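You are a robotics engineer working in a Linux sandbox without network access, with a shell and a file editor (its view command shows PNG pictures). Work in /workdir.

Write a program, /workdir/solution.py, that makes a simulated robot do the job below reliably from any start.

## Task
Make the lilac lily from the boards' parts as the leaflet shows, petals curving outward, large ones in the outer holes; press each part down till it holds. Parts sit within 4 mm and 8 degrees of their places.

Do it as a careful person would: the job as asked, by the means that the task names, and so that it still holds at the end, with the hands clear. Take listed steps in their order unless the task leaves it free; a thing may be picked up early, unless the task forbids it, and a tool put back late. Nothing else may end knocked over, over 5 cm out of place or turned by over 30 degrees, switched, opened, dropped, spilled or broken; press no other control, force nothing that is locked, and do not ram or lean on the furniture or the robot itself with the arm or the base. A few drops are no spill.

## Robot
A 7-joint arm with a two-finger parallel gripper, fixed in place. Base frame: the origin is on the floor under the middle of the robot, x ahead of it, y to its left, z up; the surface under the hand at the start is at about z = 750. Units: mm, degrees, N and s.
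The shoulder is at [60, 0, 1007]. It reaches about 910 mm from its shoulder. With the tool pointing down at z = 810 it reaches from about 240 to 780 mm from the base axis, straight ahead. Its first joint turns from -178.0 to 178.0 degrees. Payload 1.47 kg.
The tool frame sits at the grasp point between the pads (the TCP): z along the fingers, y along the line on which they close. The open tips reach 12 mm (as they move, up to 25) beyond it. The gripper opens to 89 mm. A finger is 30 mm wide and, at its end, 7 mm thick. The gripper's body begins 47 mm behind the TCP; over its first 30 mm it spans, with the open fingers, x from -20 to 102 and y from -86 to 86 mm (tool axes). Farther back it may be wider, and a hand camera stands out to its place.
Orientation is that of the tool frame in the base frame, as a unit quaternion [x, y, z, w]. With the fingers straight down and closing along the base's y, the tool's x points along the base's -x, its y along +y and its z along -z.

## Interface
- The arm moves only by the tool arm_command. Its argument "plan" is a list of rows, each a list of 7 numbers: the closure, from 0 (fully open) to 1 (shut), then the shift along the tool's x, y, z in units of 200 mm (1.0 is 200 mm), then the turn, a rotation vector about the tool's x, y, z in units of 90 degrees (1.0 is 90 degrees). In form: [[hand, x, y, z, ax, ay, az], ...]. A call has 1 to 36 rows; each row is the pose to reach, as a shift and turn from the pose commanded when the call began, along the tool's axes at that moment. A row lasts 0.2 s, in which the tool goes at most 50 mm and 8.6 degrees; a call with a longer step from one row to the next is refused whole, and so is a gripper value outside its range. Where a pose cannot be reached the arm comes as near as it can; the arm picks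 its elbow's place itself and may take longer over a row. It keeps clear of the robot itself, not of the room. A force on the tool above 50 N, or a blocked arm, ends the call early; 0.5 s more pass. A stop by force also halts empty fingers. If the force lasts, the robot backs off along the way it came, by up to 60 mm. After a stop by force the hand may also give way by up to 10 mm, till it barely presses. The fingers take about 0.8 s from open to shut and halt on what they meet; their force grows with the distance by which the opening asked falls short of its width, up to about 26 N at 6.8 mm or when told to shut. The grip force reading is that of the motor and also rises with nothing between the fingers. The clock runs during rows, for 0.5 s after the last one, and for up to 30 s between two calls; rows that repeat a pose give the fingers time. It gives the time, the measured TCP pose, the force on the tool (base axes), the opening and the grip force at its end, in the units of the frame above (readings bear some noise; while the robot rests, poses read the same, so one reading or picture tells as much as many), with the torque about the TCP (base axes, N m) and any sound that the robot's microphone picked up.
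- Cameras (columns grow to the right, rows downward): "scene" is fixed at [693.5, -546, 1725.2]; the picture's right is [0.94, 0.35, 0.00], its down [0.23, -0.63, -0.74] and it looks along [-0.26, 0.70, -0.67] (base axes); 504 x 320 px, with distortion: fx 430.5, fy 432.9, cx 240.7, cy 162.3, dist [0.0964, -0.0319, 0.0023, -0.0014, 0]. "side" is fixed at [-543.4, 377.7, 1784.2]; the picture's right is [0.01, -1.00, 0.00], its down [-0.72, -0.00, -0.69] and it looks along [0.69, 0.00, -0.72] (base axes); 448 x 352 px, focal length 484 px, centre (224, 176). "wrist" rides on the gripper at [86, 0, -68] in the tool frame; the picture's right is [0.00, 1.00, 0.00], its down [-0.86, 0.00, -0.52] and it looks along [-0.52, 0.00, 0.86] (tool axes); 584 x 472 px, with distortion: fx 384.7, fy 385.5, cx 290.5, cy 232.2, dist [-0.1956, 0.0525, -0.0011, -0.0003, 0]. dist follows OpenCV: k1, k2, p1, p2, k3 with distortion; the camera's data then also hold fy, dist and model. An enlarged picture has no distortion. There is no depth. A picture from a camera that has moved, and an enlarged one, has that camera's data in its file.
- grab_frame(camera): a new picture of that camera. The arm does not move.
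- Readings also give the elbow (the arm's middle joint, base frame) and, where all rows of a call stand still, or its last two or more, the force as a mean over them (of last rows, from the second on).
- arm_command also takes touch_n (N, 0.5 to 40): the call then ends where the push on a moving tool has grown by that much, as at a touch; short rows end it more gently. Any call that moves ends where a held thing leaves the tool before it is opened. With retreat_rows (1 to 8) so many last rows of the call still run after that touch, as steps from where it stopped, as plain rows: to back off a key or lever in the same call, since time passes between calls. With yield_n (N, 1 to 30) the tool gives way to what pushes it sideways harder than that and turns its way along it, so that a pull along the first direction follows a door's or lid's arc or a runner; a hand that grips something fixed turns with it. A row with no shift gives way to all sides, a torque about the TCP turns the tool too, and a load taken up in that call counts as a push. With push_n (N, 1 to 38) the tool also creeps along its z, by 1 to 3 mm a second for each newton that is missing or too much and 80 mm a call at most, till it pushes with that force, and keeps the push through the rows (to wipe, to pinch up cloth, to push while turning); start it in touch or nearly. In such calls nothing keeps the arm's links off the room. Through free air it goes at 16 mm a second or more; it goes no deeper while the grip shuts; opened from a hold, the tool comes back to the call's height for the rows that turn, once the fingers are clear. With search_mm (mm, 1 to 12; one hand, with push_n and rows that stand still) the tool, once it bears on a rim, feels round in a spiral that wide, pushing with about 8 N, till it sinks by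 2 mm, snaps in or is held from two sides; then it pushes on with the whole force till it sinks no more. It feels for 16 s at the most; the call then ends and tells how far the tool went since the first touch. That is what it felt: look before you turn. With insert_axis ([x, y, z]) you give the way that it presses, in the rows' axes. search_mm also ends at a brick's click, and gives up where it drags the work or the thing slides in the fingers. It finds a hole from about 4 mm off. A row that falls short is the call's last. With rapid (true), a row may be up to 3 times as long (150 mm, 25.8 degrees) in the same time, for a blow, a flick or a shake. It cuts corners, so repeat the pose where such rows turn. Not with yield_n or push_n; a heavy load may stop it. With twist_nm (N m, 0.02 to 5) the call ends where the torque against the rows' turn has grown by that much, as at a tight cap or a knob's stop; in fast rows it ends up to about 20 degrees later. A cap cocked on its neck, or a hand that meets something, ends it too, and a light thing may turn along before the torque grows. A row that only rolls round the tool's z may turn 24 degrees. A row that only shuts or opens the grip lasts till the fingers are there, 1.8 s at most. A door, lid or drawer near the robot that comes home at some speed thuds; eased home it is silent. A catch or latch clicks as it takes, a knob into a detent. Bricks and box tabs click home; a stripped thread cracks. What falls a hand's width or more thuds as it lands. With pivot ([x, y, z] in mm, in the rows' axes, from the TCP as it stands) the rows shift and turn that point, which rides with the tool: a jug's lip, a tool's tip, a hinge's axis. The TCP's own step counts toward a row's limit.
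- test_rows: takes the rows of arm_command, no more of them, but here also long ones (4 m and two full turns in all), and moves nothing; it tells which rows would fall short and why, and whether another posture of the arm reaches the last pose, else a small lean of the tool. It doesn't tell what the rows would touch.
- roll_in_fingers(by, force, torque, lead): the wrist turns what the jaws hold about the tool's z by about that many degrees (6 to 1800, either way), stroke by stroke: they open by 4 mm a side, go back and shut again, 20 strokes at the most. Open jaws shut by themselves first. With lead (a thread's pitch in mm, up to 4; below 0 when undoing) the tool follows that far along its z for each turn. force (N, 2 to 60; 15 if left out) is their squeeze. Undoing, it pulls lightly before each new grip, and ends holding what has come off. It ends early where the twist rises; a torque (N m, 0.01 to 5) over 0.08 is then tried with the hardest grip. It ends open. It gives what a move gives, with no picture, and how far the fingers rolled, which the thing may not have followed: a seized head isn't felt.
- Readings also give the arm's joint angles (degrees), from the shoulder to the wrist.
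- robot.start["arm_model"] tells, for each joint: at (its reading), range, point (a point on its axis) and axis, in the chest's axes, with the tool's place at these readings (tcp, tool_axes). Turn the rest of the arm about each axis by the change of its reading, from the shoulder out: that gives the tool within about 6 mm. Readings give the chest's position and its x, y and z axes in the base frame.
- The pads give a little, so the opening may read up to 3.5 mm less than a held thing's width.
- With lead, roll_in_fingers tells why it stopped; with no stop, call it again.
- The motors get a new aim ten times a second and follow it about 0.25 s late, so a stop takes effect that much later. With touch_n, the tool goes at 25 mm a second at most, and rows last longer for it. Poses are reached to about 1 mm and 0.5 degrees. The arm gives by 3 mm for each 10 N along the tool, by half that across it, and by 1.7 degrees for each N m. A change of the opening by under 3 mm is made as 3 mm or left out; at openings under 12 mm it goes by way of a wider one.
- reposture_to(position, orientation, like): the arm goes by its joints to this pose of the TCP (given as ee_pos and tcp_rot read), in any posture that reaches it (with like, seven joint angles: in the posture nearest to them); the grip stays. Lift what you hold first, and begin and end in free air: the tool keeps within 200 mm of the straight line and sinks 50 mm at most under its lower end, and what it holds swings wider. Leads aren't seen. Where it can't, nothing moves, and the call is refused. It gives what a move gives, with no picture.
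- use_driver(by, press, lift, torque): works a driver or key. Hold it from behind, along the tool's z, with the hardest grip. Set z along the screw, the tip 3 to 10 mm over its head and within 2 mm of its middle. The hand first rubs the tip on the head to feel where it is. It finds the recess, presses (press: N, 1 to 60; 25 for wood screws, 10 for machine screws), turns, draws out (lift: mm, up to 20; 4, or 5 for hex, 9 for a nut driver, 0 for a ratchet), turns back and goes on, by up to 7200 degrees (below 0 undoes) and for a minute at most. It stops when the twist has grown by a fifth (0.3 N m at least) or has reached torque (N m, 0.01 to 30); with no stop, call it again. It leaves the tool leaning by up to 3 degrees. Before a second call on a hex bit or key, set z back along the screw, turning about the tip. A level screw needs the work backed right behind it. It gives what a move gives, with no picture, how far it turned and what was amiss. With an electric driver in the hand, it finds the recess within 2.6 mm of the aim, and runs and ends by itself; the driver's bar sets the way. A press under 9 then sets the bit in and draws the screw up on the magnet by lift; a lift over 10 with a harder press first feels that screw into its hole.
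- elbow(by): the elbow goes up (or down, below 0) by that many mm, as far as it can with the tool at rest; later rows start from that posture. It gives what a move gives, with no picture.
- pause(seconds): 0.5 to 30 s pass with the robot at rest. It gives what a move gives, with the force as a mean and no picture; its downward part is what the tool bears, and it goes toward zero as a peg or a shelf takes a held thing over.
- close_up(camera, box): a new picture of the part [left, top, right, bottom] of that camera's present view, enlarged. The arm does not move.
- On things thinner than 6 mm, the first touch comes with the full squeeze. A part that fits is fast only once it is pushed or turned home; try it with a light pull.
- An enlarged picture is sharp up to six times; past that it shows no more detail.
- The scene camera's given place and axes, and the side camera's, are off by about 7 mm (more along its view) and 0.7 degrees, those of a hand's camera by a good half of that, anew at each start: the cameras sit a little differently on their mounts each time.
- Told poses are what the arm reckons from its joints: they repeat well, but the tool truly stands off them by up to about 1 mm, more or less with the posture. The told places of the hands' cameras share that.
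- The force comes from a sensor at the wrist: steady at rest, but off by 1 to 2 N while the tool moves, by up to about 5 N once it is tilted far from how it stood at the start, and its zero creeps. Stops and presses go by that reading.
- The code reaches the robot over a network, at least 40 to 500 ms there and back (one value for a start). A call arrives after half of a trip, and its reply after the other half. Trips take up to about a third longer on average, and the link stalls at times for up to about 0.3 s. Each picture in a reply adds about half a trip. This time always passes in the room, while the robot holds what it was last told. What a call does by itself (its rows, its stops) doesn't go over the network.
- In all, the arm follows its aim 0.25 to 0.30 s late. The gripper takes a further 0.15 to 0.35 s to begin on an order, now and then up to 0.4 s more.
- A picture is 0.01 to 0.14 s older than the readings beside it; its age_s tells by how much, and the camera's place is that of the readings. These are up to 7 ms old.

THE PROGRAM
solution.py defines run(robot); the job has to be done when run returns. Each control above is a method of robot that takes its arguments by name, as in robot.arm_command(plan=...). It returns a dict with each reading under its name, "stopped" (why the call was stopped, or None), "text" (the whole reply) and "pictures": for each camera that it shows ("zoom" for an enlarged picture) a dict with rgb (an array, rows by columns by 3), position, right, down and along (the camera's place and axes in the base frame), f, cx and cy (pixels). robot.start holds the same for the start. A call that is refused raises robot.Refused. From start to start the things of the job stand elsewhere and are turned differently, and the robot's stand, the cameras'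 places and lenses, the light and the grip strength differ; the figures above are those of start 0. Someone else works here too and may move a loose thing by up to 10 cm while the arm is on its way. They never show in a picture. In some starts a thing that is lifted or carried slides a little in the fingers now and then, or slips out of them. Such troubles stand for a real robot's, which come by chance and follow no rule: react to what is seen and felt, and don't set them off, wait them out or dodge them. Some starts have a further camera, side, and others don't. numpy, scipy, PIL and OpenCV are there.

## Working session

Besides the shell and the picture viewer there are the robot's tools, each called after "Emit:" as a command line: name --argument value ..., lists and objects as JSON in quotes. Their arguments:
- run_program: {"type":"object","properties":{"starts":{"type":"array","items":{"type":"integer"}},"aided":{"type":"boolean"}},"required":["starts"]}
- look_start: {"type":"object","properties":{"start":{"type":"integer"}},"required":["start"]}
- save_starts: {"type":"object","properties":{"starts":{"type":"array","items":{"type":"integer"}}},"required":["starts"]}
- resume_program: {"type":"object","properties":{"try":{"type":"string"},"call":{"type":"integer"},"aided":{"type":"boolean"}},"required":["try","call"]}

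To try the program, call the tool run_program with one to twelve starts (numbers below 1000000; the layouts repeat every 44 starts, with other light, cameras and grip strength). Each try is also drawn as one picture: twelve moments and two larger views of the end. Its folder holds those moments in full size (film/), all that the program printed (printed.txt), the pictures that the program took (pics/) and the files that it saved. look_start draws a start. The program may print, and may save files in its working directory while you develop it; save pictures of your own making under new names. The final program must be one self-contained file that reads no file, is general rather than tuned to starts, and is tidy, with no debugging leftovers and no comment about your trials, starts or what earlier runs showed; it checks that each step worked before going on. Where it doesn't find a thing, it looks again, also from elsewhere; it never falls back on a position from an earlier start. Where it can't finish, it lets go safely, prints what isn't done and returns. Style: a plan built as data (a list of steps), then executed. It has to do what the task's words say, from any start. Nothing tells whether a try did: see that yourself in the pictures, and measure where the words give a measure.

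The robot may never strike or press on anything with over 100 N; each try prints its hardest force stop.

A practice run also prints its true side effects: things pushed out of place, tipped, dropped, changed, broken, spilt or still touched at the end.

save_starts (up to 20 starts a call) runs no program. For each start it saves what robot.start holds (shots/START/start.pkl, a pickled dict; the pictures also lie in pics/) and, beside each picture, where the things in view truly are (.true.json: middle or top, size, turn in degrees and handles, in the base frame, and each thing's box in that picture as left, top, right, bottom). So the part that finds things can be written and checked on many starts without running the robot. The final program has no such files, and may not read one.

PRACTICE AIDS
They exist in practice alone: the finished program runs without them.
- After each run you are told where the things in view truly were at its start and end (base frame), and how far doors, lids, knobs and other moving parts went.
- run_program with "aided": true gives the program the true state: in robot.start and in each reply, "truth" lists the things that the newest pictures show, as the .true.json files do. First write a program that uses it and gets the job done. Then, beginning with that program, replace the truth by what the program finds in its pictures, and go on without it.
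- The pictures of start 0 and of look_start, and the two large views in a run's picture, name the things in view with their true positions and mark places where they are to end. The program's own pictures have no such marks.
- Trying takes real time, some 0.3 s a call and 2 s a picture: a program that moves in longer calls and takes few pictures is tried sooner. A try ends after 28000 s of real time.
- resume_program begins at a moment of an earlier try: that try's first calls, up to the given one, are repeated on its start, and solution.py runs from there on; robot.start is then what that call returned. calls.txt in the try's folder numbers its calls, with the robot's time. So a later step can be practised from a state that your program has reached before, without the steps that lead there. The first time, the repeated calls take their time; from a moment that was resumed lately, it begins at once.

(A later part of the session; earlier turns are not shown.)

```bash
cd /workdir && cat src/0* src/1* src/2* src/3*
```

```text
"""Builds the chenille lily: stem, leaf pair, calyx, large petals, small petals, stamens.

Every thing is found by fitting its shape to the pictures of all the cameras. A part that cannot go
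home in the grip that it can be picked up with is first stood up elsewhere and gripped anew.
Poses are 4 x 4 matrices in the base frame; units are mm, degrees and N.
"""
from collections import namedtuple
from contextlib import suppress
from functools import cached_property, lru_cache
from itertools import product, zip_longest

import cv2
import numpy as np
from scipy.spatial import cKDTree
from scipy.spatial.transform import Rotation

# ---------------------------------------------------------------- geometry

TABLE = 750.0
X, Y, Z = np.eye(3)


def length(v):
    return np.linalg.norm(v, axis=-1)


def unit(v):
    return np.asarray(v, float) / (length(v)[..., None] + 1e-12)


def spin(axis, degrees):
    """The turn about axis 0, 1 or 2; an array of angles gives an array of poses."""
    a = np.radians(np.asarray(degrees, float))
    i, j = (axis + 1) % 3, (axis + 2) % 3
    pose = np.zeros(a.shape + (4, 4))
    pose[..., axis, axis] = pose[..., 3, 3] = 1
    pose[..., i, i] = pose[..., j, j] = np.cos(a)
    pose[..., j, i] = np.sin(a)
    pose[..., i, j] = -pose[..., j, i]
    return pose


def shift(offset):
    return frame(np.eye(3), offset)


def frame(axes, origin=(0, 0, 0)):
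    pose = np.eye(4)
    pose[:3, :3], pose[:3, 3] = axes, origin
    return pose


def twist(motion):
    """The pose for a shift (first three numbers) and a rotation vector (last three)."""
    return frame(Rotation.from_rotvec(motion[3:6], degrees=True).as_matrix(), motion[:3])


def untwist(pose):
    return np.r_[pose[:3, 3], Rotation.from_matrix(pose[:3, :3]).as_rotvec(degrees=True)]


def about(point, motion):
    return shift(point) @ motion @ shift(-np.asarray(point))


def aligning(a, b):
    """The least turn that takes direction a to direction b."""
    axis = np.cross(a, b) + 1e-9 * X
    return twist(np.r_[0, 0, 0, unit(axis) * between(a, b)])


def between(a, b):
    return np.degrees(np.arccos(np.clip((unit(a) * unit(b)).sum(-1), -1, 1)))


def turn_between(a, b):
    trace = (a[..., :3, :3] * b[..., :3, :3]).sum((-1, -2))
    return np.degrees(np.arccos(np.clip((trace - 1) / 2, -1, 1)))


def heading(v):
    return np.degrees(np.arctan2(v[..., 1], v[..., 0]))


def wrap(degrees, period=360):
    return (degrees + period / 2) % period - period / 2


def apply(pose, points):
    return np.asarray(points) @ pose[:3, :3].T + pose[:3, 3]


inverse = np.linalg.inv

# ---------------------------------------------------------------- the robot's shape

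SHOULDER = np.array([60.0, 0, 1007])
UPPER_ARM = np.array([52.5, 0, 293])
FOREARM = np.array([-77.5, 0, 342.5])
HAND = np.array([-76, 0, 246.8])
JOINT_LOW = np.array([-130, -55, -100, 32, -172, -78, -172])
JOINT_HIGH = np.array([160, 105, 100, 162, 172, 145, 172])
OPEN = 88.8
CAMERA = shift([86.5, 0, -68]) @ spin(1, -31.1) @ spin(2, 90)


def forward(q):
    """The tool's pose, the elbow and the wrist for joint angles q, or for an array of them."""
    q = np.moveaxis(np.asarray(q, float), -1, 0)
    elbow = shift(SHOULDER) @ spin(2, q[0]) @ spin(1, q[1]) @ spin(2, q[2]) @ shift(UPPER_ARM)
    wrist = elbow @ spin(1, q[3]) @ shift(FOREARM)
    tool = wrist @ spin(2, q[4]) @ spin(1, q[5]) @ shift(HAND) @ spin(2, q[6] + 180)
    return tool, elbow[..., :3, 3], wrist[..., :3, 3]


def postures(tool):
    """Joint angles that reach a pose, sampled over the last joint."""
    q7 = np.arange(-164.0, 165, 2)
    hand = tool @ spin(2, -180 - q7)
    reach = tool[:3, 3] - hand[:, :3, :3] @ HAND - SHOULDER
    bend = (length(reach) ** 2 - UPPER_ARM @ UPPER_ARM - FOREARM @ FOREARM) / (
        2 * length(UPPER_ARM) * length(FOREARM))
    q7, hand, reach, bend = (a[abs(bend) < 1] for a in (q7, hand, reach, bend))
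    if not len(q7):
        return np.zeros((0, 7))
    q4 = np.degrees(np.arccos(bend)) + between(UPPER_ARM, FOREARM)
    in_forearm = spin(1, -q4)[:, :3, :3] @ UPPER_ARM + FOREARM
    in_hand = np.einsum("nji,nj->ni", hand[:, :3, :3], reach)
    cosine = in_forearm[:, 2] / np.hypot(in_hand[:, 0], in_hand[:, 2])
    found = []
    for wrist_side in (1, -1):
        q6 = wrap(np.degrees(wrist_side * np.arccos(cosine.clip(-1, 1))
                             - np.arctan2(in_hand[:, 0], in_hand[:, 2])))
        q5 = wrap(heading(in_forearm)
                  - heading(np.einsum("nij,nj->ni", spin(1, q6)[:, :3, :3], in_hand)))
        upper = hand @ spin(1, -q6) @ spin(2, -q5) @ spin(1, -q4)
        for side in (1, -1):
            q1, q2 = heading(side * upper[:, :3, 2]), side * between(upper[:, :3, 2], Z)
            q3 = heading(side * upper[:, 2, :2] * [-1, 1])
            found.append(np.c_[q1, q2, q3, q4, q5, q6, q7][abs(cosine) < 1])
    q = np.vstack(found)
    return q[((q > JOINT_LOW) & (q < JOINT_HIGH)).all(1) & (q[:, 5] > 8)]


def awkwardness(q):
    """A cost that is low with the elbow up, the wrist bent down and the joints well inside their ranges."""
    room = np.minimum(q - JOINT_LOW, JOINT_HIGH - q)
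    return (0.5 * abs(q[..., 2]) + 0.1 * abs(q[..., 4]) + 2 * (22 - q[..., 5]).clip(0, 30)
            + (18 - room).clip(0).sum(-1))


def track(q, goal):
    """The joint angles that a straight move from q to the goal ends in, or None."""
    for _ in range(25):
        poses = forward(q + 0.01 * np.eye(8, 7, -1))[0]
        error = untwist(inverse(poses[0]) @ goal) / [17, 17, 17, 1, 1, 1]
        if length(error) < 0.03:
            return q if ((q > JOINT_LOW) & (q < JOINT_HIGH)).all() else None
        change = inverse(poses[0]) @ poses[1:] * 100
        slope = np.c_[change[:, :3, 3] / 17, np.degrees(change[:, [2, 0, 1], [1, 2, 0]])]
        step = slope @ np.linalg.solve(slope.T @ slope + 1e-4 * np.eye(6), error)
        q = q + step * min(1, 8 / abs(step).max())
    return None


def tip_depth(opening):
    return np.sqrt(55 ** 2 - (min(opening, OPEN) / 2 - 8.2) ** 2) - 30.2


def hand_boxes(opening):
    """The +y half of the hand as boxes in the tool frame, each with the room that it is given."""
    y, z = opening / 2, tip_depth(opening)
    boxes = np.array([
        [-15, y, z - 38, 15, y + 6.5, z, 0],                  # pad
        [-8, y + 6, z - 42, 8, y + 13.5, z - 7, 0],           # finger
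        [-14, y + 2, z - 75, 14, y + 20, z - 40, 1],          # knuckles
        [-12, y + 2, z - 75, 12, y + 28, z - 51, 1],
        [-7, 20, z - 98, 7, 0.8 * y + 55, z - 60, 2],         # outer link
        [-26, -50, -80, 26, 50, -47, 3],                      # body
        [-37, -52, -160, 37, 52, -80, 6],
        [-57, -17, -125, 0, 17, -80, 6],                      # plug
        [72, -17, -85, 101, 17, -57, 4],                      # camera
        [0, -17, -125, 114, 17, -76, 4]])
    return boxes[:, :3], boxes[:, 3:6], boxes[:, 6]


def hand_corners(opening):
    """The corners of the hand's boxes, by side and box; the last four of each are toward +x."""
    low, high, _ = hand_boxes(opening)
    half = np.array([list(product(*zip(a - [2, 0.5, 2], b + 2))) for a, b in zip(low, high)])
    return np.array([half, half * [1, -1, 1]])


def arm_balls(q):
    """Balls (x, y, z, radius) that cover the arm."""
    tool, elbow, wrist = forward(q)
    chain = np.c_[[apply(tool, -170 * Z), apply(tool, -245 * Z), wrist, elbow, SHOULDER, SHOULDER / 2],
                  [58, 62, 75, 105, 105, 130]]
    return np.linspace(chain[:-1], chain[1:], 10).reshape(-1, 4)

# ---------------------------------------------------------------- shapes

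class Shape:
    """A body made of convex pieces, with points all over its skin and holes in its top."""

    def __init__(self):
        self.corners = np.zeros((0, 3))
        self.pieces = []
        self.skin = np.zeros((0, 3))
        self.holes = np.zeros((0, 3))

    def add(self, grid, skin):
        index = len(self.corners) + np.arange(grid.size // 3).reshape(grid.shape[:-1])
        self.corners = np.vstack([self.corners, grid.reshape(-1, 3)])
        skin = np.vstack([self.skin, skin.reshape(-1, 3)])
        self.skin = skin[np.unique(np.round(skin / 2.5), axis=0, return_index=True)[1]]
        self.middle = self.skin.mean(0)
        return index

    def box(self, low, high, spacing=4):
        ticks = [np.linspace(a, b, int((b - a) / spacing) + 2) for a, b in zip(low, high)]
        grid = np.stack(np.meshgrid(*ticks), -1).reshape(-1, 3)
        outside = (grid == high).any(1) | (grid == low)[:, :2].any(1)
        corners = np.array(list(product(*map(np.linspace, low, high, (5, 5, 2)))))
        self.pieces.append(self.add(corners, grid[outside]))
        return self

    def turned(self, profile, sides=16):
        """A body of revolution about z from (radius, height) pairs."""
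        def rings(radius, height, count):
            a = np.arange(count) * 2 * np.pi / count
            return np.stack([np.outer(radius, np.cos(a)), np.outer(radius, np.sin(a)),
                             np.outer(height, np.ones(count))], -1)

        radius, height = np.array(profile, float).T
        capped = np.c_[np.r_[0, radius, 0], np.r_[height[0], height, height[-1]]]
        fine = np.vstack([np.linspace(a, b, int(length(b - a) / 4) + 2)
                          for a, b in zip(capped, capped[1:])])
        index = self.add(rings(radius * 2 / (1 + np.cos(np.pi / sides)), height, sides),
                         rings(*fine.T, sides))
        self.pieces += [index[k:k + 2].ravel() for k in range(len(radius) - 1)]
        return self

    def blade(self, blade, yaw=0):
        """A curved, cupped blade with round edges that grows upward and toward +y."""
        spine, normal = blade_spine(blade)
        width, across = np.array(blade.widths), np.linspace(-1, 1, 5)
        cup = blade.cup[0] * width + blade.cup[1] * width ** 2 / 10
        sheet = (spine[:, None] + np.outer(width, across)[..., None] * X
                 + np.outer(cup, across ** 2)[..., None] * normal[:, None])
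        a = np.arange(8)[:, None] * np.pi / 4
        pile = 1.04 * blade.pile * (np.cos(a) * X + np.sin(a) * normal[:, None, None])
        grid = apply(spin(2, yaw), sheet[:, :, None] + pile)
        index = self.add(grid, np.vstack([grid, (grid[1:] + grid[:-1]) / 2])[:, :, ::2])
        self.pieces += [index[k:k + 2, j:j + 2].ravel()
                        for k in range(len(width) - 1) for j in range(4)]
        return self

    def drilled(self, holes):
        self.holes = np.array(holes, float)
        return self

    def sample(self, count):
        """So many points, spread evenly over the skin."""
        chosen, distance = [], length(self.skin - self.middle)
        for _ in range(count):
            chosen.append(self.skin[distance.argmax()])
            reach = length(self.skin - chosen[-1])
            distance = np.minimum(distance, reach) if len(chosen) > 1 else reach
        return np.array(chosen)


Blade = namedtuple("Blade", "root length bend pile cup widths")


def blade_spine(blade):
    """Points along a blade's middle line, and the normals of its inner face there."""
    t = np.linspace(0, 1, 2 * len(blade.widths) - 1)
    lean = np.radians(np.polyval(blade.bend, t))
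    steps = np.c_[0 * t, np.sin(lean), np.cos(lean)][1::2] * blade.length / (len(blade.widths) - 1)
    spine = np.cumsum(np.vstack([np.r_[0, blade.root], steps]), 0)
    return spine, np.c_[0 * t, -np.cos(lean), np.sin(lean)][::2]


LARGE_BLADE = Blade((-0.57, 22.23), 89.97, (66.87, 20.77, 23.71), 2.36, (0.31, 0.03),
                    (1.7, 5.7, 9.1, 11.9, 14.3, 15.5, 15.9, 16.2, 16.1, 14.8, 12.3, 8.0, 1.3))
SMALL_BLADE = Blade((-0.1, 23.6), 76.23, (83.29, -13.64, 9.53), 2.45, (0.36, -0.04),
                    (1.7, 4.2, 6.4, 8.1, 9.8, 10.7, 10.9, 11.0, 11.0, 10.0, 8.4, 5.3, 0.8))
LEAF_BLADE = Blade((7.49, 4.0), 63.16, (44.64, 7.47, 59.24), 2.5, (0, 0.29),
                   (0, 2.9, 4.7, 6.4, 7.9, 8.6, 8.9, 9.0, 8.9, 8.0, 6.6, 4.3, 0.6))
PEG = [(1.9, 0), (2.7, 1), (2.7, 9), (2.7, 18.6), (3.9, 19.2), (3.9, 21.2), (2.7, 22)]


# ---------------------------------------------------------------- the things of the job

def lilac(view):
    r, g, b = view.channels
    return (r + b > 2.22 * g + 4) & (b > 0.93 * r)


def green(view):
    r, g, b = view.channels
    return (r + b < 1.58 * g - 2) & (r < 0.87 * g)


def wood(view):
    r, g, b = view.channels
    return (r - b > 0.34 * g + 3) & (r > 1.06 * g) & (r < 1.8 * g)


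def greyness(view):
    """The brightness of pixels that have no colour, else 0."""
    r, g, b = view.channels
    return g * ((abs(r - b) < 0.29 * g) & (abs(r + b - 2 * g) < 0.2 * g))


def pale(view):
    return greyness(view) > np.clip(1.8 * np.percentile(view.channels[1], 15), 65, 110)


def white(view):
    """Slender things that are grey or white and brighter than the table around them, or lilac."""
    grey, size = greyness(view), int(40 * view.scale)
    ground = cv2.morphologyEx(grey, cv2.MORPH_OPEN, np.ones((size | 1, size | 1)))
    found = ((grey > 1.2 * ground + 5) & (grey > 45) | lilac(view)).astype(np.uint8)
    brush = cv2.getStructuringElement(cv2.MORPH_ELLIPSE, (size // 14 | 3,) * 2)
    return cv2.morphologyEx(cv2.medianBlur(found, 3), cv2.MORPH_CLOSE, brush)


def ring(radius, first, height):
    return [apply(spin(2, first + yaw), [radius, 0, height]) for yaw in (0, 120, 240)]


def board():
    return Shape().box((-120, -75, 0), (120, 75, 8), 5)


# How far a thing may be from where it is thought to be: shifts, turns, squash.
LOOSE = (15, 15, 15, 20, 20, 20, 0)
FLAT = (15, 15, 0.1, 0.05, 0.05, 10, 0)
SETTLED = (0.3, 0.3, 0.2, 0.02, 0.02, 0.5, 0)
NUDGED = (1, 1, 1, 3, 3, 3, 0)
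IN_HAND = (1, 0.7, 2, 3, 3, 3, 0.03)

# likely: the share of its outline that has to match for a thing to count as seen.
Kind = namedtuple("Kind", "name colour shape freedom likely", defaults=[0.45])
HOLDER = Kind("holder", pale, Shape().turned([(55, 10), (55, 15), (54, 16), (13, 16), (13, 50)], 64)
              .drilled([(0, 0, 47.5)]), FLAT)
PETAL_BOARD = Kind("petal board", wood, board().box((-87, 3, 8), (87, 27, 26))
                   .box((-87, -57, 8), (87, -33, 26))
                   .drilled(list(product((-75, 0, 75), (15, -45), [24.5]))), FLAT)
STEM_BOARD = Kind("stem board", wood, board().box((-97, 23, 8), (-73, 47, 36))
                  .box((58, -52, 8), (82, -28, 26)).box((32, 35, 8), (38, 41, 24))
                  .box((-13, -38, 8), (-7, -32, 24))
                  .drilled([(-85, 35, 34.5), (70, -40, 24.5)]), FLAT)
STEM = Kind("stem", green, Shape().turned([(3, 0), (3, 25), (3, 53), (6, 59), (6, 75), (3, 75.1),
                                           (3, 95), (3, 115), (3, 139), (2.2, 140)]), LOOSE)
LEAVES = Kind("leaf pair", green, Shape().turned([(7, 0), (7, 10), (7, 20)], 24)
              .blade(LEAF_BLADE, 90).blade(LEAF_BLADE, -90).drilled([(0, 0, 18.5)]), LOOSE)
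CALYX = Kind("calyx", green, Shape().turned([(7.5, 0), (7.5, 10), (23, 18), (23, 38)], 40)
< truncated lines 361-496 >
....RETR_LIST, cv2.CHAIN_APPROX_NONE)[0]:
            if len(line) > 20:
                index = np.arange(0, len(line), int(np.clip(2 * scale, 2, 12)))
                near = line[(index + np.arange(-3, 4)[:, None]) % len(line), 0]
                points.append(near[2:5].mean(0))
                normals.append(unit((near[-1] - near[0])[:, ::-1] * [-1, 1]))
        points, normals = np.vstack(points), np.vstack(normals)
        shown = self.shows(points, blind)
        points, normals = points[shown], normals[shown]
        if not len(points):
            return np.zeros((0, 6))
        span = int(min(reach * scale, 80)) + 6
        steps = np.arange(-span, span + 1)
        grid = (points[:, None] + normals[:, None] * steps[:, None]).astype(np.float32)
        inside = self.read(self.mask(thing.kind.colour), grid) > 0
        leaves = inside[:, 3:-5] & ~inside[:, 4:-4]
        nearest = np.where(leaves, abs(steps[4:-4] - 0.5), np.inf).argmin(1)[:, None]
        window = nearest + np.arange(1, 6)
        contrast = length(np.diff(cv2.remap(self.rgb, grid, None, cv2.INTER_LINEAR), axis=1))
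        weight = np.take_along_axis(contrast, window, 1) ** 4 + 1e-9
        offsets = (weight * (steps[window] + 0.5)).sum(1) / weight.sum(1)
        return np.c_[points, depths[cKDTree(pixels).query(points)[1]], normals,
                     np.where(leaves.any(1), offsets, np.nan)]

    def hole_offsets(self, thing, blind):
        """The same for the dark middles of a thing's holes, along columns and along rows."""
        holes = thing.kind.shape.holes
        pixels, depths = self.project(apply(thing.placing, holes))
        patches = self.project(apply(thing.placing, holes[:, None] + HOLE_PATCH))[0]
        shown = self.shows(patches, blind).all(1)
        if not shown.any() or between(thing.pose[:3, 2], self.pose[:3, 3] - thing.middle) > 62:
            return np.zeros((0, 6))
        light = cv2.remap(self.rgb, patches.astype(np.float32), None, cv2.INTER_LINEAR).sum(2) + 1
        dark = np.maximum(0, 0.65 - light / np.percentile(light, 85, axis=1)[:, None]) + 1e-9
        offsets = (dark[..., None] * patches).sum(1) / dark.sum(1)[:, None] - pixels
        offsets[dark.mean(1) < 0.03] = np.nan
        return np.vstack([np.c_[pixels, depths, 0 * pixels + way, offsets @ way][shown]
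                          for way in np.eye(2)])

    def evidence(self, thing, blind, reach):
        """Points of a thing, which are on its outline, and which way, how far and how surely they are off."""
        edges, holes = self.edge_offsets(thing, blind, reach), self.hole_offsets(thing, blind)
        rows = np.vstack([edges, np.repeat(holes, 12 if thing.kind.freedom is FLAT else 2, 0)])
        rays, depths, normals = (rows[:, :2] - self.centre) / self.focus, rows[:, 2], rows[:, 3:5]
        points = apply(self.pose, np.c_[rays, np.ones(len(rays))] * depths[:, None])
        ways = np.c_[normals, -(normals * rays).sum(1)] @ self.pose[:3, :3].T
        pixel = depths / self.focus
        return points, np.arange(len(rows)) < len(edges), ways, rows[:, 5] * pixel, 0.5 + 0.7 * pixel


def camera_pose(picture):
    axes = Rotation.from_matrix(np.c_[picture["right"], picture["down"], picture["along"]])
    return frame(axes.as_matrix(), picture["position"])


def leverage(pose, points, ways):
    """How far points go along their ways for each shift and turn in the frame of a pose."""
    return np.c_[ways @ pose[:3, :3], np.radians(np.cross(points - pose[:3, 3], ways)) @ pose[:3, :3]]


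class Fit:
    """Moves things, as one body, until their outlines and holes match the views.

    For a held thing, `pads` is the frame in which it can shift and turn.
    """

    def __init__(self, things, views, others=(), freedom=None, pads=None):
        self.things, self.pads = things, pads
        self.sights = [(thing, view, view.blind_to(thing, others, held=pads is not None))
                       for thing in things for view in views]
        self.stiffness = 1 / (np.r_[freedom or things[0].kind.freedom, 0.08] + 1e-5) ** 2
        self.motion = np.zeros(8)
        self.match = self.matched = 0

    @property
    def pivot(self):
        return shift(self.things[0].middle) if self.pads is None else self.pads

    def equations(self, reach, mounts=()):
        """Normal equations in the body's shift, turn, squash and swell, and the mounts' shifts and turns."""
        matrix = np.diag(np.r_[self.stiffness, np.zeros(6 * len(mounts))])
        vector = np.r_[-self.stiffness * self.motion, np.zeros(6 * len(mounts))]
        matched, total, pivot = 0, 10, self.pivot
        for thing, view, blind in self.sights:
            points, on_outline, ways, offsets, noise = view.evidence(thing, blind, reach)
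            offsets = np.nan_to_num(offsets, nan=1e6) - on_outline * self.motion[7]
            _, across, _, middle = thing.tool[:3].T
            slopes = np.column_stack([
                leverage(pivot, apply(inverse(thing.squash), points), ways @ thing.squash[:3, :3]),
                (ways @ across) * ((points - middle) @ across), on_outline,
                *(-leverage(view.pose, points, ways) * (mount is view.mount) for mount in mounts)])
            weights = 1 / (noise * (1 + (offsets / (0.4 * noise + 0.4 * reach)) ** 2)) ** 2
            matrix += slopes.T * weights @ slopes
            vector += slopes.T * weights @ offsets
            matched, total = matched + (abs(offsets) < noise).sum(), total + len(offsets)
        self.match, self.matched = matched / total, matched
        return matrix, vector

    def step(self, motion):
        self.motion += motion
        change = self.pivot @ twist(motion) @ inverse(self.pivot)
        for thing in self.things:
            thing.pose = change @ thing.pose
            thing.scale = min(1, thing.scale * np.exp(motion[6]))

    def solve(self, reach=6):
        """Returns the share of the visible outline that matches."""
        for span in [*np.geomspace(reach, 1, int(4 + reach / 2)), 1]:
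            matrix, vector = self.equations(span)
            self.step(np.linalg.solve(matrix[:8, :8], vector[:8]))
        return self.match


def best_fit(thing, poses, views, others, reach=6, **how):
    """Fits a thing from one pose after another till it matches well; keeps the best, returns its match."""
    best, others = (-1, thing), [other for other in others if other is not thing]
    for pose in poses:
        trial = Thing(thing.kind, pose, thing.tool, thing.scale)
        match = Fit([trial], views, others, **how).solve(reach)
        if match > best[0] + 0.03:
            best = (match, trial)
        if match > thing.kind.likely + 0.25:
            break
    thing.pose, thing.scale = best[1].pose, best[1].scale
    return best[0]


def calibrate(cameras, things, views, reach):
    """Fits the cameras' mounts together with all the things, and corrects them in place."""
    fits, mounts = [Fit([thing], views, things) for thing in things], [c.mount for c in cameras]
    stiffness = 1 / np.concatenate([camera.doubt for camera in cameras]) ** 2
    for span in np.geomspace(reach, 1, 8):
        total, pull = np.diag(stiffness), -stiffness * np.concatenate([*map(untwist, mounts)])
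        parts = []
        for fit in fits:
            matrix, vector = fit.equations(span, mounts)
            parts.append(np.linalg.solve(matrix[:8, :8], np.c_[matrix[:8, 8:], vector[:8]]))
            total += matrix[8:, 8:] - matrix[8:, :8] @ parts[-1][:, :-1]
            pull += vector[8:] - matrix[8:, :8] @ parts[-1][:, -1]
        motions = np.linalg.solve(total, pull)
        for mount, motion in zip(mounts, motions.reshape(-1, 6)):
            mount[:] = mount @ twist(motion)
        for fit, part in zip(fits, parts):
            fit.step(part[:, -1] - part[:, :-1] @ motions)


def aim_roughly(mount, boards, views):
    """Turns a mount until the boards, and not their surroundings, cover the wood in its views."""
    views = [view for view in views if view.mount is mount]
    grid = np.array(list(product(range(-136, 137, 8), range(-92, 93, 8), [8])))
    points = np.array([apply(board.pose, grid) for board in boards])

    def cover(turn):
        mount[:] = turn
        return (coloured_share(views, wood, points)[0] @ board_pattern(*grid.T[:2])).sum()

    mount[:] = max((spin(0, a) @ spin(1, b) for a, b in product(np.arange(-2.6, 2.7, 0.2), repeat=2)),
                   key=cover)


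def coloured_share(views, colour, points):
    """For each point, the share of the views showing it that see the colour there, and their number."""
    hits = count = 0
    for view in views:
        pixels = view.project(points)[0]
        shown = view.shows(pixels)
        hits, count = hits + shown * view.read(view.mask(colour), pixels), count + shown
    return hits / np.maximum(count, 1), count


def find_patch(views, colour, height, pattern, yaws, allowed):
    """The pose on the table at which a pattern (above 0: the colour, below 0: not it) fits best."""
    grid = np.stack(np.meshgrid(np.arange(-100.0, 1100, 4), np.arange(-900.0, 900, 4),
                                [TABLE + height], indexing="ij"), -1)[:, :, 0]
    share, count = coloured_share(views, colour, grid)
    permitted = allowed(grid)
    local = grid[:101, :101] - grid[50, 50]
    best = (0, None)
    for yaw in yaws:
        weights = pattern(*np.moveaxis(apply(spin(2, -yaw), local)[..., :2], -1, 0))
        score = permitted
        for image, zone in ((share, weights > 0), ((count > 0) - share, weights < 0)):
            score = score * cv2.filter2D(image, -1, zone / zone.sum(), borderType=cv2.BORDER_CONSTANT)
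        if score.max() > best[0]:
            spot = grid[np.unravel_index(score.argmax(), score.shape)] - height * Z
            best = (score.max(), shift(spot) @ spin(2, yaw))
    return best


def guesses(kind, views, turns, spots, keep):
    """Draws many poses into the kind's colour at once; returns the best distinct ones as things."""
    points = kind.shape.sample(36) - kind.shape.middle
    for softness in np.geomspace(12, 1.5, 20):
        arms = points @ turns.transpose(0, 2, 1)
        matrix, vector, cost = 0.5 * np.eye(6), 0, 0
        for view in views:
            pixels, depths = view.project(arms + spots[:, None])
            field, shown = view.read(view.field(kind.colour), pixels), view.shows(pixels)
            misses = np.maximum(field[..., 0] * depths / view.focus, 0) * shown
            inward = -(field[..., 1:] * (pixels - view.centre)).sum(-1) / view.focus
            ways = np.dstack([field[..., 1:], inward]) @ view.pose[:3, :3].T
            slopes = np.dstack([ways, np.cross(arms, ways) / 30])
            weighted = slopes.transpose(0, 2, 1) * ((misses > 0) / (1 + (misses / softness) ** 2))[:, None]
            matrix, vector = matrix + weighted @ slopes, vector - weighted @ misses[..., None]
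            cost = cost + (np.minimum(misses, 4) + 0.7 * ~shown).mean(1)
        motion = 1.3 * np.linalg.solve(matrix, vector)[..., 0]
        order = cost.argsort()[:max(60, int(0.92 * len(cost)))]
        spots = (spots + motion[:, :3])[order]
        turns = (Rotation.from_rotvec(motion[:, 3:] / 30).as_matrix() @ turns)[order]
    found = []
    for turn, spot in zip(turns, spots):
        thing = Thing(kind, frame(turn, spot) @ shift(-kind.shape.middle))
        if len(found) < keep and not any(alike(thing, other) for other in found):
            found.append(thing)
    return found


def alike(a, b):
    same_axis = between(a.pose[:3, 2], b.pose[:3, 2]) < 30
    return same_axis and cKDTree(a.skin).query(b.skin[::9])[0].max() < 10


def recognise(kinds, views, spot, others):
    """The thing of one of these kinds that best explains what is at a spot, and its match."""
    best = (0, None)
    turns = Rotation.random(260, random_state=1).as_matrix()
    for kind in kinds:
        anchors = np.resize(kind.shape.sample(13) - kind.shape.middle, (260, 3, 1))
        for thing in guesses(kind, views, turns, spot - 0.5 * (turns @ anchors)[..., 0], 5):
            match = Fit([thing], views, others).solve()
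            if kind is CALYX:
                match, thing = best_yaw(thing, views, others)
            if match > best[0] and supported(thing, others):
                best = (match, thing)
    return best


def supported(thing, others):
    height = thing.skin[:, 2].min() - TABLE
    gap = cKDTree(np.vstack([other.skin for other in others])).query(thing.skin)[0].min()
    return height > -6 and min(height, gap) < 6


def best_yaw(calyx, views, others):
    turned = [Thing(CALYX, calyx.pose @ spin(2, yaw)) for yaw in range(0, 120, 20)]
    return max(((Fit([thing], views, others).solve(2), thing) for thing in turned),
               key=lambda option: option[0])


def discover(wanted, views, centre, radius, known):
    """Finds things of the wanted kinds, all of one colour, near a spot and apart from known ones."""
    wanted, found, colour, likely = list(wanted), [], wanted[0].colour, wanted[0].likely
    across = np.arange(-radius, radius, 4.0)
    cells = np.stack(np.meshgrid(centre[0] + across, centre[1] + across,
                                 np.arange(TABLE + 3, centre[2] + 110, 4)), -1).reshape(-1, 3)
    cells = cells[length((cells - centre)[:, :2]) < np.where(cells[:, 2] < TABLE + 130, radius, 90)]
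    share, count = coloured_share(views, colour, cells)
    cells = cells[(share > 0.74) & (count >= max(2, 0.6 * len(views)))]

    def apart(points, thing, distance):
        return cKDTree(thing.skin).query(points, distance_upper_bound=distance + 1)[0] > distance

    for thing in known:
        if thing.kind.colour is colour:
            cells = cells[apart(cells, thing, 10)]
    untried, options = cells, []
    for _ in range(8 + 5 * len(wanted)):
        options.sort(key=lambda option: option[0])
        if options and options[-1][0] > likely + (0.27 if len(untried) > 6 else 0.05):
            thing = options.pop()[1]
            found.append(thing)
            wanted.remove(thing.kind)
            untried = untried[apart(untried, thing, 10)]
            options = [(Fit([other], views, known + found).solve(3), other) for _, other in options
                       if other.kind in wanted and apart(other.skin, thing, 4).mean() > 0.7]
        elif wanted and len(untried) > 6:
            seeds = untried[::len(untried) // 500 + 1]
            seed = seeds[cKDTree(untried).query_ball_point(seeds, 22, return_length=True).argmax()]
            match, thing = recognise(dict.fromkeys(wanted), views, seed, known + found)
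            untried = untried[length(untried - seed) > 22]
            if match > likely - 0.05 and all(apart(thing.skin, other, 3).mean() > 0.7
                                             for other in known + found if other.kind.colour is colour):
                options.append((match, thing))
                untried = untried[apart(untried, thing, 5)]
    return found

cat: 'src/0*': No such file or directory
```

```bash
cd /workdir && sed -n 64,110p src/25_kinds.py; sed -n 1,100p src/30_vision.py
```

```text
                                           (3, 95), (3, 115), (3, 139), (2.2, 140)]), LOOSE)
LEAVES = Kind("leaf pair", green, Shape().turned([(7, 0), (7, 10), (7, 20)], 24)
              .blade(LEAF_BLADE, 90).blade(LEAF_BLADE, -90).drilled([(0, 0, 18.5)]), LOOSE)
CALYX = Kind("calyx", green, Shape().turned([(7.5, 0), (7.5, 10), (23, 18), (23, 38)], 40)
             .drilled(ring(16.5, 90, 36.5) + ring(10.5, 30, 36.5) + [(0, 0, 36.5)]), LOOSE)
LARGE = Kind("large petal", lilac, Shape().turned(PEG).blade(LARGE_BLADE), LOOSE)
SMALL = Kind("small petal", lilac, Shape().turned(PEG).blade(SMALL_BLADE), LOOSE)
STAMENS = Kind("stamen bunch", white,
               Shape().turned(PEG + [(3, 40), (3, 56), (9.5, 92), (10, 100), (8, 104)]), LOOSE, 0.3)


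class Thing:
    """One thing of a kind. Between the fingers of `tool` it is squashed to `scale`."""

    def __init__(self, kind, pose, tool=np.eye(4), scale=1.0):
        self.kind, self.pose, self.tool, self.scale = kind, pose, tool, scale

    def follow(self, tool):
        self.pose, self.tool = tool @ inverse(self.tool) @ self.pose, tool

    @property
    def squash(self):
        return self.tool @ np.diag([1, self.scale, 1, 1]) @ inverse(self.tool)

    @property
    def placing(self):
        return self.squash @ self.pose

    @property
    def foot(self):
        """The pose of its lower end, which a squash may shift and lean."""
        placing = self.placing
        return frame((aligning(self.pose[:3, 2], placing[:3, 2]) @ self.pose)[:3, :3], placing[:3, 3])

    @property
    def middle(self):
        return apply(self.pose, self.kind.shape.middle)

    @property
    def skin(self):
        return apply(self.placing, self.kind.shape.skin)


# ---------------------------------------------------------------- vision

HOLE_PATCH = np.array([(x, y, 0) for x, y in product(np.linspace(-5.5, 5.5, 15), repeat=2)
                       if np.hypot(x, y) < 5.7])


class View:
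    """An undistorted picture of a spot. `mount` is the correction of its camera's place."""

    def __init__(self, picture, mount, spot):
        self.rgb = cv2.GaussianBlur(picture["rgb"].astype(np.float32), (0, 0), 0.7)
        self.channels = cv2.split(self.rgb)
        self.size = np.array(self.rgb.shape[1::-1])
        self.focus, self.centre = picture["f"], np.array([picture["cx"], picture["cy"]]) - 0.5
        self.told, self.mount = camera_pose(picture), mount
        self.distance = length(spot - self.pose[:3, 3])
        self.scale = self.focus / self.distance
        self.masks, self.fields = {}, {}
        self.hidden, self.hides_held = np.zeros((2, *self.rgb.shape[:2]), np.uint8)

    def mark_hand(self, tool, corners):
        """Notes what the hand hides. Of a finger beyond a held part, only one face can hide that."""
        eye = apply(inverse(tool), self.pose[:3, 3])
        for box in corners.reshape(-1, 8, 3):
            beyond = (box[:, 1] > max(0, eye[1] - 5)).all() or (box[:, 1] < min(0, eye[1] + 5)).all()
            face = slice(4, 8) if eye[0] > 0 else slice(4)
            self.hidden |= self.paint(apply(tool, box), [slice(8)])
            self.hides_held |= self.paint(apply(tool, box), [face if beyond else slice(8)])

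    def mark_balls(self, balls):
        """Notes what is hidden by those balls that are in front of the spot."""
        for pixel, depth, ball in zip(*self.project(balls[:, :3]), balls):
            if ball[3] < depth and length(ball[:3] - self.pose[:3, 3]) < self.distance:
                for image in (self.hidden, self.hides_held):
                    cv2.circle(image, pixel.astype(int).tolist(), int(ball[3] * self.focus / depth), 1, -1)

    @property
    def pose(self):
        return self.told @ self.mount

    def project(self, points):
        """Pixels and depths of points of the base frame."""
        pose = self.pose
        seen = (points - pose[:3, 3]) @ pose[:3, :3]
        depth = np.maximum(seen[..., 2], 10)
        return seen[..., :2] / depth[..., None] * self.focus + self.centre, depth

    def read(self, image, pixels):
        column, row = np.moveaxis(np.round(pixels).astype(int).clip(0, self.size - 1), -1, 0)
        return image[row, column]

    def shows(self, pixels, blind=None):
        inside = ((pixels > 5) & (pixels < self.size - 6)).all(-1)
        return inside & (self.read(self.hidden if blind is None else blind, pixels) == 0)

    def paint(self, corners, pieces):
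        image = np.zeros(self.rgb.shape[:2], np.uint8)
        pixels = np.round(self.project(corners)[0] * 16).astype(np.int32)
        for piece in pieces:
            cv2.fillConvexPoly(image, cv2.convexHull(pixels[piece]), 1, 8, 4)
        return image

    def silhouette(self, thing):
        return self.paint(apply(thing.placing, thing.kind.shape.corners), thing.kind.shape.pieces)

    def mask(self, colour):
        if colour not in self.masks:
            self.masks[colour] = cv2.medianBlur(colour(self).astype(np.uint8), 3)
        return self.masks[colour]

    def field(self, colour):
        """The distance from each pixel to the colour, and its slopes."""
        if colour not in self.fields:
            mask = self.mask(colour)
            outside, inside = (cv2.distanceTransform(m, cv2.DIST_L2, 5).clip(0, 999)
                               for m in (1 - mask, mask))
            distance = cv2.GaussianBlur(outside - inside, (0, 0), 1)
            self.fields[colour] = np.dstack([distance, *np.gradient(distance)[::-1]])
        return self.fields[colour]

    def blind_to(self, thing, others, held):
        """Where the outline of a thing cannot be told from the fingers or from other things."""
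        blind = np.zeros_like(self.hidden)
        depth = self.project(thing.middle)[1]
        for other in others:
            hides = other.kind.freedom is LOOSE and self.project(other.middle)[1] < depth
            if other is not thing and (hides or other.kind.colour in (thing.kind.colour, lilac)):
                blind |= self.silhouette(other)
        blind = cv2.dilate(blind, None, iterations=int(1.5 * self.focus / depth) + 1)
        return blind | (self.hides_held if held else self.hidden)

    def edge_offsets(self, thing, blind, reach):
        """Outline pixels with their depths and normals, and how far outside them the edge is."""
        pixels, depths = self.project(apply(thing.placing, thing.kind.shape.corners))
        scale = self.focus / depths.mean()
        points, normals = [np.zeros((0, 2))], [np.zeros((0, 2))]
        for line in cv2.findContours(self.silhouette(thing), cv2.RETR_LIST, cv2.CHAIN_APPROX_NONE)[0]:
            if len(line) > 20:
                index = np.arange(0, len(line), int(np.clip(2 * scale, 2, 12)))
                near = line[(index + np.arange(-3, 4)[:, None]) % len(line), 0]
```

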